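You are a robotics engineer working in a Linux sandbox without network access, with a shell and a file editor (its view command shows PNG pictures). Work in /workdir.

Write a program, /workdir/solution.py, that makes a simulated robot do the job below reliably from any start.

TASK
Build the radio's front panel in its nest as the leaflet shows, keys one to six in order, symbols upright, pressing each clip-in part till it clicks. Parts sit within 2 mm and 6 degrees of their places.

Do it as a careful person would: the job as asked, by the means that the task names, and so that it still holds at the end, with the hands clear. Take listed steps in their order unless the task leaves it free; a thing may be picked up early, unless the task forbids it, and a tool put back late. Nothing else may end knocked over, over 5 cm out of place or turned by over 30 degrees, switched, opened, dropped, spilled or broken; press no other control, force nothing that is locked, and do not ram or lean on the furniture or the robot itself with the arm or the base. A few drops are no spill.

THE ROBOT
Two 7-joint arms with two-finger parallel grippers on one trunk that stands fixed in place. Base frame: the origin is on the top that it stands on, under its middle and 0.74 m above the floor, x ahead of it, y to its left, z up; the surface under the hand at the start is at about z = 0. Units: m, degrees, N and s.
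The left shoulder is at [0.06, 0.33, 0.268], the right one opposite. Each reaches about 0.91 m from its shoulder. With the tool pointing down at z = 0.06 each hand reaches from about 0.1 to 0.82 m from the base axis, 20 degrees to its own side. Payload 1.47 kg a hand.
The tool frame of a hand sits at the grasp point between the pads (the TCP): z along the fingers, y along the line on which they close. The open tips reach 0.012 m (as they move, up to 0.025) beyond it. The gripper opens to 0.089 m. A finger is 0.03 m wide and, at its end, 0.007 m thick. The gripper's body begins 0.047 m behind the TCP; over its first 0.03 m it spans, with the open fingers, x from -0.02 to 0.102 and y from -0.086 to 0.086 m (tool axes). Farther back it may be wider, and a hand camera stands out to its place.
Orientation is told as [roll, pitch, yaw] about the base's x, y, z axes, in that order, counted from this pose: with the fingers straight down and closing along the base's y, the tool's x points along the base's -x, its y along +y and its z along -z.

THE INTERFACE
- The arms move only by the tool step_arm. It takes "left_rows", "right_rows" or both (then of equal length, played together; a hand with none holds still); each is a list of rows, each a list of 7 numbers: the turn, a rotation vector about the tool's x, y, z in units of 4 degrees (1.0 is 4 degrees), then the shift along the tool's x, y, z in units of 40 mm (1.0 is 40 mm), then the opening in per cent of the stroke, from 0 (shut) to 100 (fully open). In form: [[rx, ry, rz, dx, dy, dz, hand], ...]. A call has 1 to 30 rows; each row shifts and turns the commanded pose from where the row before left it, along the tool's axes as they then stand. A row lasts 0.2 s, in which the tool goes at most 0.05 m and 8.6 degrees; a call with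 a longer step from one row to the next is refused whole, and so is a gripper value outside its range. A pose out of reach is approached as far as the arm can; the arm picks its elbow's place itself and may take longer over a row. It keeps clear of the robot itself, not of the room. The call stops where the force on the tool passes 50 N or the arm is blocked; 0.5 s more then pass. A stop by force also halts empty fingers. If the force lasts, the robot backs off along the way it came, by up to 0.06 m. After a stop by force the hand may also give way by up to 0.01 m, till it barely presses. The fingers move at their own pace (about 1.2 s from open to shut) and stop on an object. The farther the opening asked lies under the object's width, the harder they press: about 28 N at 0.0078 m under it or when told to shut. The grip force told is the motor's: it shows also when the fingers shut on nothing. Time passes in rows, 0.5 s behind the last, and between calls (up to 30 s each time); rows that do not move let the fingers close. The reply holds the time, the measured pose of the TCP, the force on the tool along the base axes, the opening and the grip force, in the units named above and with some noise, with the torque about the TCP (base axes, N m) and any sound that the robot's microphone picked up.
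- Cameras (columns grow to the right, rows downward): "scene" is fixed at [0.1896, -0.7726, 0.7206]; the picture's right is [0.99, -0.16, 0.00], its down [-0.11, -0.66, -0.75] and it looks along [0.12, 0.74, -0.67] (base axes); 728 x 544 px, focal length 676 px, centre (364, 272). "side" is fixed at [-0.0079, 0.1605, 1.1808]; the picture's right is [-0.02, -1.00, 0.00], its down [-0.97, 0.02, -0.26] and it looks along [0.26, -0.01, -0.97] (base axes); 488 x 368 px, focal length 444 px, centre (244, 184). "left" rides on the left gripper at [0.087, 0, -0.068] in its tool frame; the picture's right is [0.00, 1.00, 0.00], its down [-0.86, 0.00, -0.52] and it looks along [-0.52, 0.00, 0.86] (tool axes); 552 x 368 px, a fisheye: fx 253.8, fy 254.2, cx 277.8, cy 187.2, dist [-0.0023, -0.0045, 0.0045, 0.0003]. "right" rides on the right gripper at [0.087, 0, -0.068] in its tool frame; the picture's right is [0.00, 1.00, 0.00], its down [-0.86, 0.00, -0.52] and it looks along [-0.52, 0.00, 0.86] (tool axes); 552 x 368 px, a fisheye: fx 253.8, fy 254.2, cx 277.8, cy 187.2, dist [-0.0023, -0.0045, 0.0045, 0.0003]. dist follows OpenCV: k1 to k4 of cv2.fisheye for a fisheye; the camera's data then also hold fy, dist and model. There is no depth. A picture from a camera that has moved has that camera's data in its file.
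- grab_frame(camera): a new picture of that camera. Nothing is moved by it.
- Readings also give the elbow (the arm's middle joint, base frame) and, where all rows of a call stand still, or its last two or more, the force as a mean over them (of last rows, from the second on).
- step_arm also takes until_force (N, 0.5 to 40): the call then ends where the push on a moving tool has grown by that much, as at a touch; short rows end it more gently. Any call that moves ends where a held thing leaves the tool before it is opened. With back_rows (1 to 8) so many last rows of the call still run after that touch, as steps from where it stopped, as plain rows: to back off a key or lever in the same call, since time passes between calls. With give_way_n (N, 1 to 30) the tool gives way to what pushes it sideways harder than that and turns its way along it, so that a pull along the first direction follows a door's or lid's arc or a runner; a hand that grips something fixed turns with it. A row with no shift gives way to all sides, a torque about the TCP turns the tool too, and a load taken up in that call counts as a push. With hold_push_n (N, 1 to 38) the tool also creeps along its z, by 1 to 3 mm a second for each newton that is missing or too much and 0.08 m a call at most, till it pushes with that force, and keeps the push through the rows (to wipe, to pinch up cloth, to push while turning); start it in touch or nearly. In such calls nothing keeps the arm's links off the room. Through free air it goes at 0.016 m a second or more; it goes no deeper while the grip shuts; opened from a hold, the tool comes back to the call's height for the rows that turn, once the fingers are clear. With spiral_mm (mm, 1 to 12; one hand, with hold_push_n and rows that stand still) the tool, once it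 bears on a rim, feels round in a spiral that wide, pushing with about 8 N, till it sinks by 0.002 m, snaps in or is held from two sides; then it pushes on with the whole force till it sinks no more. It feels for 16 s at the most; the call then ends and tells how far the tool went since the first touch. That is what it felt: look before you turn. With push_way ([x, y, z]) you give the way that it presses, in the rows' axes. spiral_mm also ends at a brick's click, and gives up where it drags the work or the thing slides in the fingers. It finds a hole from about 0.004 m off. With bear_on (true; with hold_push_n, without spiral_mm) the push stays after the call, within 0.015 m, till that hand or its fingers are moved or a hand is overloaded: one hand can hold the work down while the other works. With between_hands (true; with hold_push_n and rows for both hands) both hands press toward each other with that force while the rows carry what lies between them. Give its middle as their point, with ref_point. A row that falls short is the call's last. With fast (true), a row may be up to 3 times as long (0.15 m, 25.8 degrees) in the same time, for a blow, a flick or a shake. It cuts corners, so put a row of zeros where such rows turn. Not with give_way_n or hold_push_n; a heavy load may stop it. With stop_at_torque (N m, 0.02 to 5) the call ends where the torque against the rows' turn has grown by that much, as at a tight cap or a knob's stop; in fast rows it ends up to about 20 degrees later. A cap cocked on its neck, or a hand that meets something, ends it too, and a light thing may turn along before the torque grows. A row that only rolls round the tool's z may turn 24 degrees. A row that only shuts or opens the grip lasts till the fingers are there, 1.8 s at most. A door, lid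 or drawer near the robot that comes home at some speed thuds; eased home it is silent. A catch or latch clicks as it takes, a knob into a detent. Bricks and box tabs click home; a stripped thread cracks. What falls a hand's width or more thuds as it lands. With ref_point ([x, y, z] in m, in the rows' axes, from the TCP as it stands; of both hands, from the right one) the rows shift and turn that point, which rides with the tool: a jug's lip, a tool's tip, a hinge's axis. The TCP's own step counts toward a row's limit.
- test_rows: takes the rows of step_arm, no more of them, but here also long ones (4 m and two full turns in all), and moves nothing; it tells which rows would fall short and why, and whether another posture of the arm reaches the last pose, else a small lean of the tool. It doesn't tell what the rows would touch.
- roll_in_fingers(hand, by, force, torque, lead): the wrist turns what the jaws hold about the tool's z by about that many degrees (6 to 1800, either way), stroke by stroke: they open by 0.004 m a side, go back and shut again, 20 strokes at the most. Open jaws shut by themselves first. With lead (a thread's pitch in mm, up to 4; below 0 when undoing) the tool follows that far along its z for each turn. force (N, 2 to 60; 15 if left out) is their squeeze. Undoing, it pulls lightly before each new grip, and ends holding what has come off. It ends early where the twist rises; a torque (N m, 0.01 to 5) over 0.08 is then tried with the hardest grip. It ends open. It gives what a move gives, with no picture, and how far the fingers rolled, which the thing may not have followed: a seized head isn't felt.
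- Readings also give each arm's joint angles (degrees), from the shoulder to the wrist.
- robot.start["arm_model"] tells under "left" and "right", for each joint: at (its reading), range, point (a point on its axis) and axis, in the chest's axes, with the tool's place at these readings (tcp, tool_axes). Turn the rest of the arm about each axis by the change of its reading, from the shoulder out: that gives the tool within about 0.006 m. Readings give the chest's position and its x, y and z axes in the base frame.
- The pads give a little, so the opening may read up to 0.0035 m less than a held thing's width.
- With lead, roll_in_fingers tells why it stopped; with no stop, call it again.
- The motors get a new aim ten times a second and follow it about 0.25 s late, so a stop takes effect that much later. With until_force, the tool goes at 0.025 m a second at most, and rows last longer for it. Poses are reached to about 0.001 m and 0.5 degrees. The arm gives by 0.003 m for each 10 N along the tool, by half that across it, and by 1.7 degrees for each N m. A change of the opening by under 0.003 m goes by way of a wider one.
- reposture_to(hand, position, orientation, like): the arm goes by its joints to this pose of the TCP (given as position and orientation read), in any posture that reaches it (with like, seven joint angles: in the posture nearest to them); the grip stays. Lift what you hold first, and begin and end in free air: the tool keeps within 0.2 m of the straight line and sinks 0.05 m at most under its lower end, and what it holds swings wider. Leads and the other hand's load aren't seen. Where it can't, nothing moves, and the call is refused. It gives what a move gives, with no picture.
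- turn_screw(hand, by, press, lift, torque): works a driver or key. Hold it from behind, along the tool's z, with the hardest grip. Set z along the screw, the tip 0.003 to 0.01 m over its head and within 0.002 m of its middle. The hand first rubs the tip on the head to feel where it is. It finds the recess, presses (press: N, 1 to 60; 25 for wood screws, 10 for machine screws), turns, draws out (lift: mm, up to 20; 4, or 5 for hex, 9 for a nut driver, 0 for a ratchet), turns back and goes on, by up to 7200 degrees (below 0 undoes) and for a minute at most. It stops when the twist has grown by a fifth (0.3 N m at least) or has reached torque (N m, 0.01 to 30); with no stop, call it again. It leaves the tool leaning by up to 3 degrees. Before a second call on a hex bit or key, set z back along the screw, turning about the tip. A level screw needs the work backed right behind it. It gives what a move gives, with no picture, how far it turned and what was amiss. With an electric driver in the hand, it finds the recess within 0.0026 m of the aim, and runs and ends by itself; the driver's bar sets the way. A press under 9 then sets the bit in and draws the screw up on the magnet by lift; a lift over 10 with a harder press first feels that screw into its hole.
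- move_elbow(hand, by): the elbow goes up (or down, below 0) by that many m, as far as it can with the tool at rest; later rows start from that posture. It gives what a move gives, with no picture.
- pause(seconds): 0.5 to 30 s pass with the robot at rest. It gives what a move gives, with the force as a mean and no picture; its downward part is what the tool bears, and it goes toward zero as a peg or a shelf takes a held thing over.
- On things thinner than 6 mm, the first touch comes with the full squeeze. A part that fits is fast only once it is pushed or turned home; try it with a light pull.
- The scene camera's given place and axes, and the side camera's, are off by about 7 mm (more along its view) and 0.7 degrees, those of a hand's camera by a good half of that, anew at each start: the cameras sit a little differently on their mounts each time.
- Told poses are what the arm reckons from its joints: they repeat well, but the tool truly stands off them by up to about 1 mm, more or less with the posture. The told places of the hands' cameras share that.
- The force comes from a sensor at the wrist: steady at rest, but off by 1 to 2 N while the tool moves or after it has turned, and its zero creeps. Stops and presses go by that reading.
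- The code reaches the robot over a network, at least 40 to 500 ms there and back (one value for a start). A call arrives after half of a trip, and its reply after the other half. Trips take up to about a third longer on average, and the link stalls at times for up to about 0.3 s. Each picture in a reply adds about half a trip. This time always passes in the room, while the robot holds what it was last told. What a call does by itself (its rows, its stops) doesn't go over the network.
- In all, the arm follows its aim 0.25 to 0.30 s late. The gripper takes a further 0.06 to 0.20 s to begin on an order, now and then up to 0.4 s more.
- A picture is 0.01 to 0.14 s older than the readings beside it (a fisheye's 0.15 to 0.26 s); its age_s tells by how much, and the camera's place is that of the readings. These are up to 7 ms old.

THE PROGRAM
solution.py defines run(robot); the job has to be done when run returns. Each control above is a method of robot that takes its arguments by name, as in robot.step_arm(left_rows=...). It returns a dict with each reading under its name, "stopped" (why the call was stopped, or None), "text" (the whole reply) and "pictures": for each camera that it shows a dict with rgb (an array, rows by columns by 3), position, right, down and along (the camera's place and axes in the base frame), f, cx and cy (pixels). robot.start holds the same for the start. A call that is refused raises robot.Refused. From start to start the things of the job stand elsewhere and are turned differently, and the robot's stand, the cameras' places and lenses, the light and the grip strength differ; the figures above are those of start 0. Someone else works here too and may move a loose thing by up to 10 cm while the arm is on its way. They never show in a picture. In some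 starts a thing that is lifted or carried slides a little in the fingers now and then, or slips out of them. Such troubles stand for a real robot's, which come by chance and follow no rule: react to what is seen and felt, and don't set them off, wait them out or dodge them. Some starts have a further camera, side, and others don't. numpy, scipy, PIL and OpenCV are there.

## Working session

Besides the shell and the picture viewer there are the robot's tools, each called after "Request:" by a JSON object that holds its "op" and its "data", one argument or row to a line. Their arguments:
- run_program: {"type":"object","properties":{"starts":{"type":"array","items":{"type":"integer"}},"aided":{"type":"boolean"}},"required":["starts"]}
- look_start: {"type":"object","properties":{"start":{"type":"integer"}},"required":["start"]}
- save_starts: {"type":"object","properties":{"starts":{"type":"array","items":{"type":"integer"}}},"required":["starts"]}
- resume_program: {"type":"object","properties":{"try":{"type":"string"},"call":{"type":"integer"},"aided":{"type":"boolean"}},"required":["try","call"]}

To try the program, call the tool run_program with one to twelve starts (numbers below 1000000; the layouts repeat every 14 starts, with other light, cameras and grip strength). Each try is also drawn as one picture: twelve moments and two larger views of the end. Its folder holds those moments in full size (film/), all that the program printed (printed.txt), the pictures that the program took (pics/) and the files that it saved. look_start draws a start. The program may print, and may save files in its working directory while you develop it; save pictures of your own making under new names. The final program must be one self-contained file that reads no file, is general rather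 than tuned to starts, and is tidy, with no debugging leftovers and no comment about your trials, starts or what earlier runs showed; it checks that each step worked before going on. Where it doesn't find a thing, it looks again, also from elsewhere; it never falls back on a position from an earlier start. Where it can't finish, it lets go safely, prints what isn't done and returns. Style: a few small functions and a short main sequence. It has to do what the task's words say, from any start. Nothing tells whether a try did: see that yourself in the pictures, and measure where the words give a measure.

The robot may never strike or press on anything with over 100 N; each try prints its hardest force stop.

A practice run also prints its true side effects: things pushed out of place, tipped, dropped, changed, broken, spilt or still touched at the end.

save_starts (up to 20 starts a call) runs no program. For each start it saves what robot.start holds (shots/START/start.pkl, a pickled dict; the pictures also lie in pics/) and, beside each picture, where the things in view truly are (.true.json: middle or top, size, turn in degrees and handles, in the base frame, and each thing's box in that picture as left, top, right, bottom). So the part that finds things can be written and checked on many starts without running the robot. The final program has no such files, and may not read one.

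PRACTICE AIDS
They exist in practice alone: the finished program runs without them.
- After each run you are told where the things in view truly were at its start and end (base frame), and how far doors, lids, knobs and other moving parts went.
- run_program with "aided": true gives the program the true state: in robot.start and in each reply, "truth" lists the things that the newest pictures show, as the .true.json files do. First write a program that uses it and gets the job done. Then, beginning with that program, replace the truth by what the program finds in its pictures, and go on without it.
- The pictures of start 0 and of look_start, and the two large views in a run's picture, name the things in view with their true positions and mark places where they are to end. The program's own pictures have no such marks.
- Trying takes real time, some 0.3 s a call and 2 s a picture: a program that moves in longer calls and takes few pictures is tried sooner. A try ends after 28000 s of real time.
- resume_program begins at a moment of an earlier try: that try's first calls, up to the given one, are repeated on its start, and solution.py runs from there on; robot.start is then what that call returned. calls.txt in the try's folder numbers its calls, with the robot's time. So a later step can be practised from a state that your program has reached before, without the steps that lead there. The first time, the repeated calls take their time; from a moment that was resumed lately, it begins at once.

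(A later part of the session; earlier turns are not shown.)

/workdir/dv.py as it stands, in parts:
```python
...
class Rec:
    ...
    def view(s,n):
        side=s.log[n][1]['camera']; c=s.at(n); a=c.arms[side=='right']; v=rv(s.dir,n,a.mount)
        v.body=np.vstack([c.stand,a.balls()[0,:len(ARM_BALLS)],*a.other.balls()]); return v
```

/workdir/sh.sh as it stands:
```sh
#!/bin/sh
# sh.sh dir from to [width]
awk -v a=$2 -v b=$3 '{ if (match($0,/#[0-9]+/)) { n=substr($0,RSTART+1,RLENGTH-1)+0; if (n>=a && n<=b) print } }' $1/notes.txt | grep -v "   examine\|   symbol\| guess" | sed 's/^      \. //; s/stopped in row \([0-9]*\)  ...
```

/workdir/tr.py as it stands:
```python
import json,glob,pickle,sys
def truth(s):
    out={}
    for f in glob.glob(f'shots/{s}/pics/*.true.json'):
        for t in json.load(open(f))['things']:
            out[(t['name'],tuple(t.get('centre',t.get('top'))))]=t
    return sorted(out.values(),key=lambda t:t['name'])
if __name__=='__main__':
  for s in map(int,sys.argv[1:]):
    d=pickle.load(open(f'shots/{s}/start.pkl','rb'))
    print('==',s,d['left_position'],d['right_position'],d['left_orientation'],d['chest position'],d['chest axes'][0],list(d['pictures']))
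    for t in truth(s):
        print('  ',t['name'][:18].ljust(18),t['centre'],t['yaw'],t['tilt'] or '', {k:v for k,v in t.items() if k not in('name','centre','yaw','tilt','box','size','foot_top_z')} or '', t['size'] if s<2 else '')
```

```bash
cd /workdir && for s in 0 1 3 4 8 9; do echo "-- $s"; grep -h "TROUBLE" runs/019_start$s/notes.txt | cut -c1-200; done; ls runs/019_start4; ./sh.sh runs/019_start4 94 118 190
```

```text
-- 0
581s #298 TROUBLE it is not in the fingers  TRUE [411. 495.  15.] -179.0 5
613s #311 TROUBLE the fingers met something  TRUE [411. 495.  15.] -179.0 5
638s #321 TROUBLE the fingers met something  TRUE [411. 495.  15.] -179.0 5
-- 1
453s #203 TROUBLE it is not to be seen  TRUE [ 426. -120.   10.] -76.0 0
732s #331 TROUBLE it is not to be seen  TRUE [ 353. -388.   10.] -72.0 0
905s #409 TROUBLE it is not to be seen  TRUE [ 353. -388.   10.] -72.0 0
1228s #564 TROUBLE no hand can get there  TRUE [ 171. -307.    6.] -54.0 0
1266s #577 TROUBLE no hand can get there  TRUE [ 171. -307.    6.] -54.0 0
1320s #597 TROUBLE no hand can get there  TRUE [ 171. -307.    6.] -54.0 0
-- 3
384s #160 TROUBLE no hand can get there  TRUE [135. -52.  10.] 68.0 0
388s #163 TROUBLE no hand can get there  TRUE [135. -52.  10.] 68.0 0
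391s #166 TROUBLE no hand can get there  TRUE [135. -52.  10.] 68.0 0
-- 4
502s #243 TROUBLE it is not to be seen  TRUE [142. -14.  10.] -58.0 0
-- 8
125s #60 TROUBLE it is not in the fingers  TRUE [ 638. -374.   12.] -57.0 0
152s #74 TROUBLE it is not in the fingers  TRUE [ 639. -374.   12.] -57.0 0
184s #89 TROUBLE it is not in the fingers  TRUE [ 300. -156.   30.] -31.0 0
-- 9
127s #68 TROUBLE the fingers met something  TRUE [ 513. -250.    2.] -111.0 0
180s #98 TROUBLE no hand can get there  TRUE [131. -14.   7.] 89.0 0
186s #101 TROUBLE no hand can get there  TRUE [131. -14.   7.] 89.0 0
193s #104 TROUBLE no hand can get there  TRUE [131. -14.   7.] 89.0 0
calls.txt
film
film.png
log.pkl
notes.txt
pics
printed.txt
solution.py
v0002.pkl
v0004.pkl
v0009.pkl
v0012.pkl
v0015.pkl
v0018.pkl
v0022.pkl
v0026.pkl
v0029.pkl
v0032.pkl
v0035.pkl
v0040.pkl
v0045.pkl
v0048.pkl
v0051.pkl
v0055.pkl
v0062.pkl
v0074.pkl
v0081.pkl
v0088.pkl
v0096.pkl
v0102.pkl
v0109.pkl
v0119.pkl
v0123.pkl
v0130.pkl
v0140.pkl
v0144.pkl
v0151.pkl
v0160.pkl
v0163.pkl
v0166.pkl
v0169.pkl
v0172.pkl
v0175.pkl
v0179.pkl
v0183.pkl
v0187.pkl
v0190.pkl
v0193.pkl
v0196.pkl
v0200.pkl
v0204.pkl
v0208.pkl
v0213.pkl
v0216.pkl
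v0219.pkl
v0223.pkl
v0226.pkl
v0229.pkl
v0232.pkl
v0236.pkl
v0240.pkl
v0243.pkl
v0246.pkl
v0249.pkl
v0252.pkl
v0255.pkl
v0258.pkl
v0261.pkl
v0264.pkl
v0267.pkl
v0273.pkl
v0276.pkl
v0280.pkl
v0287.pkl
v0297.pkl
v0301.pkl
v0308.pkl
v0318.pkl
v0322.pkl
v0329.pkl
v0338.pkl
v0342.pkl
v0349.pkl
v0358.pkl
v0362.pkl
v0369.pkl
v0378.pkl
v0382.pkl
v0390.pkl
v0399.pkl
v0403.pkl
v0406.pkl
v0410.pkl
v0417.pkl
v0425.pkl
v0434.pkl
v0441.pkl
v0450.pkl
v0456.pkl
v0463.pkl
v0471.pkl
v0475.pkl
v0484.pkl
v0493.pkl
v0497.pkl
v0504.pkl
#94 197.5 repo l [169.2 -68.3  92.4] [0.0, 16.1, -99.7] F[-0.1, -0.1, -0.2] g48.1/0.1  
199s #96  close <178.6 -6.0 0.0 | 0.0 0.0 -160.9> 0.863 0.933 0.962 0.663  TRUE [179.  -6.  10.] -161.0 0
#97 202.7 repo l [492.8  78.8 249.9] [0.1, 0.1, -90.2] F[0.3, -0.3, -0.2] g48.1/0.1  
#98 206.0 repo r [ 363.4 -506.2  250.6] [-0.2, -0.1, -89.6] F[-0.1, -0.2, -0.6] g0.0/22.7  
#99 211.1 repo r [176.   -6.7 105.7] [-0.1, 0.2, -160.7] F[0.3, -0.1, -0.7] g0.0/23.2  
#100 212.8 step r [176.   -6.7 105.7] [-0.1, 0.2, -160.7] F[0.2, -0.2, -0.9] g24.1/0.0  
214s #102  hover <178.2 -5.9 0.0 | 0.0 0.0 -161.4> 0.944 right 0  TRUE [179.  -6.  10.] -161.0 0
#103 216.0 step r [176.1  -6.7  58.8] [0.1, 0.0, -161.2] F[-0.2, -0.7, -0.4] g24.1/0.0  
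#104 218.6 step r [176.1  -6.2  33.8] [0.0, 0.0, -161.2] F[-0.2, -0.2, 0.0] g24.1/0.0  
#105 220.3 step r [176.   -6.4  33.7] [0.0, 0.0, -161.2] F[0.0, 0.1, 0.6] g13.9/25.9  
#106 222.3 step r [175.8  -6.7 105.4] [0.0, 0.0, -161.2] F[0.0, 0.0, -0.1] g13.9/25.8  
#107 224.8 repo r [240.9 222.2 105.8] [-0.1, -0.1, -89.3] F[0.2, -0.2, -0.3] g13.9/25.4  
226s #109  held <0.3 0.0 0.0 | -0.0 0.0 0.1> 0.850 exp <240.7 224.1 82.0 | -0.1 -0.1 -89.7>  TRUE [241. 225.  82.] -90.0 1
#110 228.2 step r [241.  221.8  66.9] [-0.1, -0.1, -89.5] F[-0.1, 0.2, 0.1] g13.9/25.4  
#111 229.2 step r [241.2 222.2  63.9] [-0.1, -0.1, -89.5] F[-0.3, 0.1, 0.2] g13.9/24.7  
#112 233.1 step r [241.2 222.5  55.1] [-0.1, -0.1, -89.5] F[-0.1, -0.4, 1.0] g13.9/25.7 UF16 
233s #112  down [0.58 0.44 1.  ]   TRUE [241. 225.  31.] -90.0 1
#113 235.8 step r [241.2 222.2  53.9] [0.0, -0.1, -89.5] F[-0.5, -0.2, 0.1] g13.9/25.1 UF9 snap
236s #113  more <0.1 0.6 0.2 | 0.0 -0.1 -0.0> 15 snap
#114 237.0 step r [241.2 222.3  54. ] [0.0, -0.1, -89.5] F[0.0, 0.0, 0.3] g18.0/0.0  
#115 238.6 step r [241.  222.  100.1] [0.0, -0.1, -89.5] F[0.1, 0.4, -0.1] g18.0/0.0  
239s #115  done snap  TRUE [241. 225.  30.] -90.0 0
239s #115 == key 2 
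#116 240.9 repo r [232.   84.8 125.2] [0.3, 0.0, -84.5] F[0.0, 0.2, -0.1] g18.0/0.0  
#117 242.4 repo r [223.5 -52.4  69. ] [0.1, 0.0, -80.1] F[0.4, 0.0, -0.2] g18.0/0.1  
```

```bash
cd /workdir && for s in 0 1 3 4 8 9; do awk '/==/{name=$4$5} / held /{print name, $4,$5,$10,$11}' runs/019_start$s/notes.txt; done | sort | awk '{a[$1]=a[$1] " | " $2 " " $3 " " $4 " " substr($5,1,4)} END{for(k in a) print k a[k]}' | sort | tr -d '<>'; for s in 0 1 3 4 8 9; do awk '/==/{name=$4$5} / hover /{print name, $11}' runs/019_start$s/notes.txt; done | sort | awk '{a[$1]=a[$1] " " substr($2,1,4)} END{for(k in a) print k a[k]}' | sort
python3 - <<'E'
from dv import *
R=Rec('019_start4'); print(R.pics[:12])
ims=[np.uint8(np.clip(R.view(n).rgb,0,255))[...,::-1] for n in (9,15,349,504)]
cv2.imwrite('v/a.png',np.vstack([np.hstack(ims[:2]),np.hstack(ims[2:])]))
E
```

```text
bezel | -0.2 -0.2 0.2 0.39 | -0.4 -0.1 0.0 0.63 | repo l 0.4, -125
display | -0.2 0.4 0.1 0.74 | -0.2 0.7 0.2 0.73 | 0.1 0.3 -0.1 0.67 | 0.3 0.4 0.0 0.71
ejectkey | -0.2 -0.0 0.1 0.41 | 0.0 -0.0 -0.1 0.41 | 0.3 0.0 0.1 0.41
key1 | -0.0 0.0 -0.1 0.68 | 0.0 0.0 0.0 0.61 | 0.3 0.0 0.1 0.85
key2 | -0.4 0.0 -0.0 0.68 | 0.8 0.0 0.0 0.85 | 0.9 -0.0 -0.1 0.61
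key3 | 0.2 0.0 -0.0 0.70 | 0.3 0.0 0.0 0.80 | 0.5 -0.0 -0.1 0.80
key4 | -0.2 0.2 0.0 0.47 | 0.1 -0.0 0.0 0.60 | 0.4 0.0 0.2 0.47
key5 | -0.3 -0.0 -0.0 0.33 | 0.1 0.0 0.0 0.40 | 0.3 0.0 -0.0 0.36
key6 | 0.3 0.0 0.1 0.40 | 0.4 0.0 0.1 0.47 | 1.2 0.0 0.2 0.50
leftknob | 0.2 -0.5 -0.0 0.69
leftring | 0.6 0.1 -0.0 0.85
lightguide | -0.3 -0.1 -0.1 0.73 | -0.8 -0.1 0.2 0.73 | 0.1 0.1 0.1 0.63 | 0.2 -0.3 0.6 0.74 | 0.5 0.0 0.7 0.75 | repo r [0.0, -0.2 | step r [0.2, -0.4 | step r [0.3, -0.2
powerkey | -1.3 -0.0 0.1 0.56 | 0.3 -0.1 -0.2 0.87 | 0.8 -0.1 -0.2 0.46
rightknob | -0.0 0.4 -0.0 0.75
rightring | 0.7 -1.6 -0.0 0.75
slottrim | -1.7 -0.0 0.1 0.93
bezel 0.64 0.65 0.86 0.87 0.92
display 0.67 0.73 0.73 0.76
ejectkey 0.77 0.93 0.95
key1 0.94 0.95 0.95
key2 0.78 0.88 0.93
key3 0.95 0.95 0.95
key4 0.81 0.93 0.94
key5 0.85 0.95 0.95
key6 0.84 0.87 0.90
leftknob 0.78
leftring 0.96
lightguide 0.60 0.63 0.64 0.83 0.83 0.90 0.91 0.91 0.96
powerkey 0.94 0.96 0.96
rightknob 0.78
rightring 0.96
slottrim 0.97
[2, 4, 9, 12, 15, 18, 22, 26, 29, 32, 35, 40]
```

View /workdir/v/a.png

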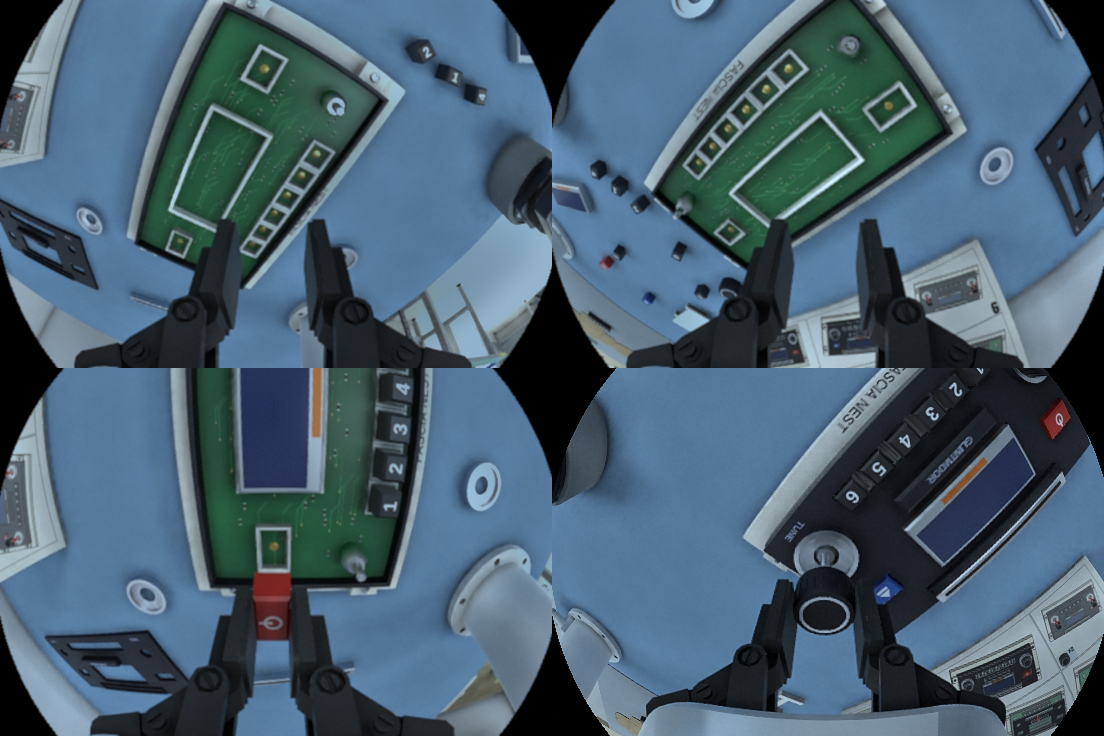

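```bash
cd /workdir && ./sh.sh runs/019_start9 58 92 170; echo; ./sh.sh runs/019_start8 52 62 170; python3 tr.py 2 6 7 | cut -c1-400 | grep -i guide
```

```text
#59 114.1 repo r [ 516.  -250.6   65.6] [0.0, 15.8, -60.0] F[-0.5, 1.9, 1.1] g30.0/0.2  
115s #61  close <481.2 -195.3 0.0 | 0.0 0.0 69.7> 0.985 0.599 1 0  TRUE [ 481. -195.    2.] -110.0 0
#62 118.5 repo r [ 481.3 -195.1   95.2] [0.1, -0.1, -110.4] F[-1.0, 3.5, 2.2] g30.0/0.1  
#63 119.7 step r [ 481.4 -195.3   95.3] [0.1, -0.1, -110.4] F[-0.9, 3.6, 2.0] g54.0/0.1  
121s #65  hover <481.0 -194.6 0.0 | 0.0 0.0 70.1> 0.834 right 5  TRUE [ 481. -195.    2.] -110.0 0
#66 122.3 step r [ 481.1 -195.    47.7] [0.1, -0.1, -109.9] F[-1.0, 3.6, 2.4] g54.0/0.0  
#67 125.0 step r [ 481.4 -194.7   26.4] [0.2, -0.1, -109.9] F[0.2, 0.2, 0.7] g54.0/0.3 UF9 
#68 126.9 step r [ 481.1 -194.8   98.9] [0.2, 0.0, -109.9] F[0.0, 0.1, 0.0] g54.0/0.0  
127s #68 TROUBLE the fingers met something  TRUE [ 513. -250.    2.] -111.0 0
127s #68 == light guide 
#69 132.2 repo r [ 469.4 -258.    65.5] [0.1, 16.1, -99.9] F[0.4, -0.5, -0.7] g54.0/0.0  
133s #71  close <496.2 -214.5 0.0 | 0.0 0.0 159.4> 0.558 0.508 1 0  TRUE [ 513. -250.    2.] -111.0 0
#72 137.9 repo r [ 502.  -313.8   65.6] [0.1, 16.1, -99.9] F[0.6, -0.8, -0.7] g54.0/0.1  
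139s #74  close <512.7 -250.6 0.0 | 0.0 0.0 69.4> 0.981 0.614 1 0  TRUE [ 513. -250.    2.] -111.0 0
#75 141.8 repo r [ 513.  -250.3   94.8] [0.0, -0.1, -110.7] F[0.2, -0.1, 0.2] g54.0/0.0  
#76 142.6 step r [ 513.  -250.4   94.7] [0.0, -0.1, -110.6] F[0.0, 0.0, 0.2] g54.0/0.0  
144s #78  hover <512.8 -249.7 0.0 | 0.0 0.0 69.5> 0.645 right 5  TRUE [ 513. -250.    2.] -111.0 0
#79 145.3 step r [ 512.6 -249.9   47.2] [-0.1, -0.1, -110.6] F[0.0, -0.1, -0.1] g54.0/0.0  
#80 147.7 step r [ 512.7 -249.6   22.6] [0.0, -0.1, -110.6] F[-0.3, 0.1, 0.5] g54.0/0.1  
#81 149.6 step r [ 513.1 -249.5   24.2] [0.0, 0.0, -110.6] F[-2.0, -0.2, 4.7] g43.9/13.2  
#82 151.4 step r [ 512.6 -249.6   95.2] [0.1, 0.0, -110.6] F[0.2, -0.2, -0.4] g43.9/13.3  
#83 153.5 repo r [303.1 170.7  96.6] [-0.1, -0.1, -90.1] F[0.2, -0.8, -0.6] g43.9/13.6  
155s #85  held <-0.3 -0.1 0.0 | 0.0 0.0 -0.1> 0.735 exp <303.0 169.9 74.4 | 0.1 0.1 89.9>  TRUE [303. 169.  74.] -90.0 0
#86 156.3 step r [303.4 170.1  59.6] [-0.1, -0.1, -90.2] F[0.2, -0.6, -0.5] g43.9/13.3  
#87 157.2 step r [303.5 170.1  55.9] [-0.1, -0.1, -90.2] F[0.0, -0.7, -0.4] g43.9/13.2  
#88 159.3 step r [303.3 169.9  51.7] [-0.1, -0.1, -90.2] F[-0.2, -0.3, 0.4] g43.9/13.9 UF8 
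159s #88  down [-0.04 -0.21  7.1 ]   TRUE [303. 169.  30.] -90.0 0
#89 160.3 step r [303.3 169.9  51.7] [-0.1, -0.1, -90.2] F[0.0, -0.1, 0.1] g47.3/0.0  
#90 161.8 step r [302.8 169.7  99.7] [-0.1, 0.0, -90.2] F[0.0, -0.1, -0.3] g47.3/0.1  
#91 163.4 step r [302.9 170.  100.5] [-0.1, 0.0, -90.2] F[0.0, 0.1, -0.2] g0.0/19.8  
#92 164.7 step r [303.  170.2  63.8] [-0.1, -0.1, -90.2] F[0.0, 0.0, -0.3] g0.0/20.1  

112s #52  close <635.6 -375.5 10.0 | 0.0 0.0 -57.0> 0.956 0.538 1 0  TRUE [ 637. -375.   12.] -57.0 0
#53 114.9 repo r [ 635.8 -376.4   95.7] [0.0, 0.1, -56.9] F[0.4, -0.2, 0.2] g30.1/0.0  
#54 116.4 step r [ 636.1 -375.3   95.5] [0.0, 0.0, -56.9] F[-0.1, 0.1, -0.2] g54.0/0.0  
118s #56  hover <635.8 -374.8 10.0 | 0.0 0.0 -56.8> 0.905 right 0  TRUE [ 637. -375.   12.] -57.0 0
#57 119.6 step r [ 635.5 -374.8   58.7] [0.1, 0.0, -57.0] F[-0.1, -0.1, 0.4] g54.0/0.2  
#58 122.2 step r [ 636.  -375.    33.2] [0.1, 0.0, -56.9] F[0.3, 0.2, 0.0] g54.0/0.0  
#59 123.7 step r [ 636.4 -375.3   34.8] [0.2, 0.0, -56.9] F[-0.2, -0.4, 2.1] g42.5/6.0  
#60 125.1 step r [ 637.  -375.2   49.1] [0.3, -0.2, -56.9] F[0.7, -0.4, 0.6] g40.0/0.0 stopped in row 3 (right hand): the held thing left the tool; the commanded pose is 
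125s #60 TROUBLE it is not in the fingers  TRUE [ 638. -374.   12.] -57.0 0
125s #60 == light guide 
#61 131.0 repo r [ 588.1 -415.7  251.5] [-0.1, 15.9, -139.9] F[0.0, -0.2, 0.1] g40.0/0.0  
   white light guide  [0.4, -0.118, 0.008] -89.0 7  
   white light guide  [0.609, -0.3, 0.007] -21.0 14  
   white light guide  [0.387, -0.118, 0.008] -98.0 6  
```

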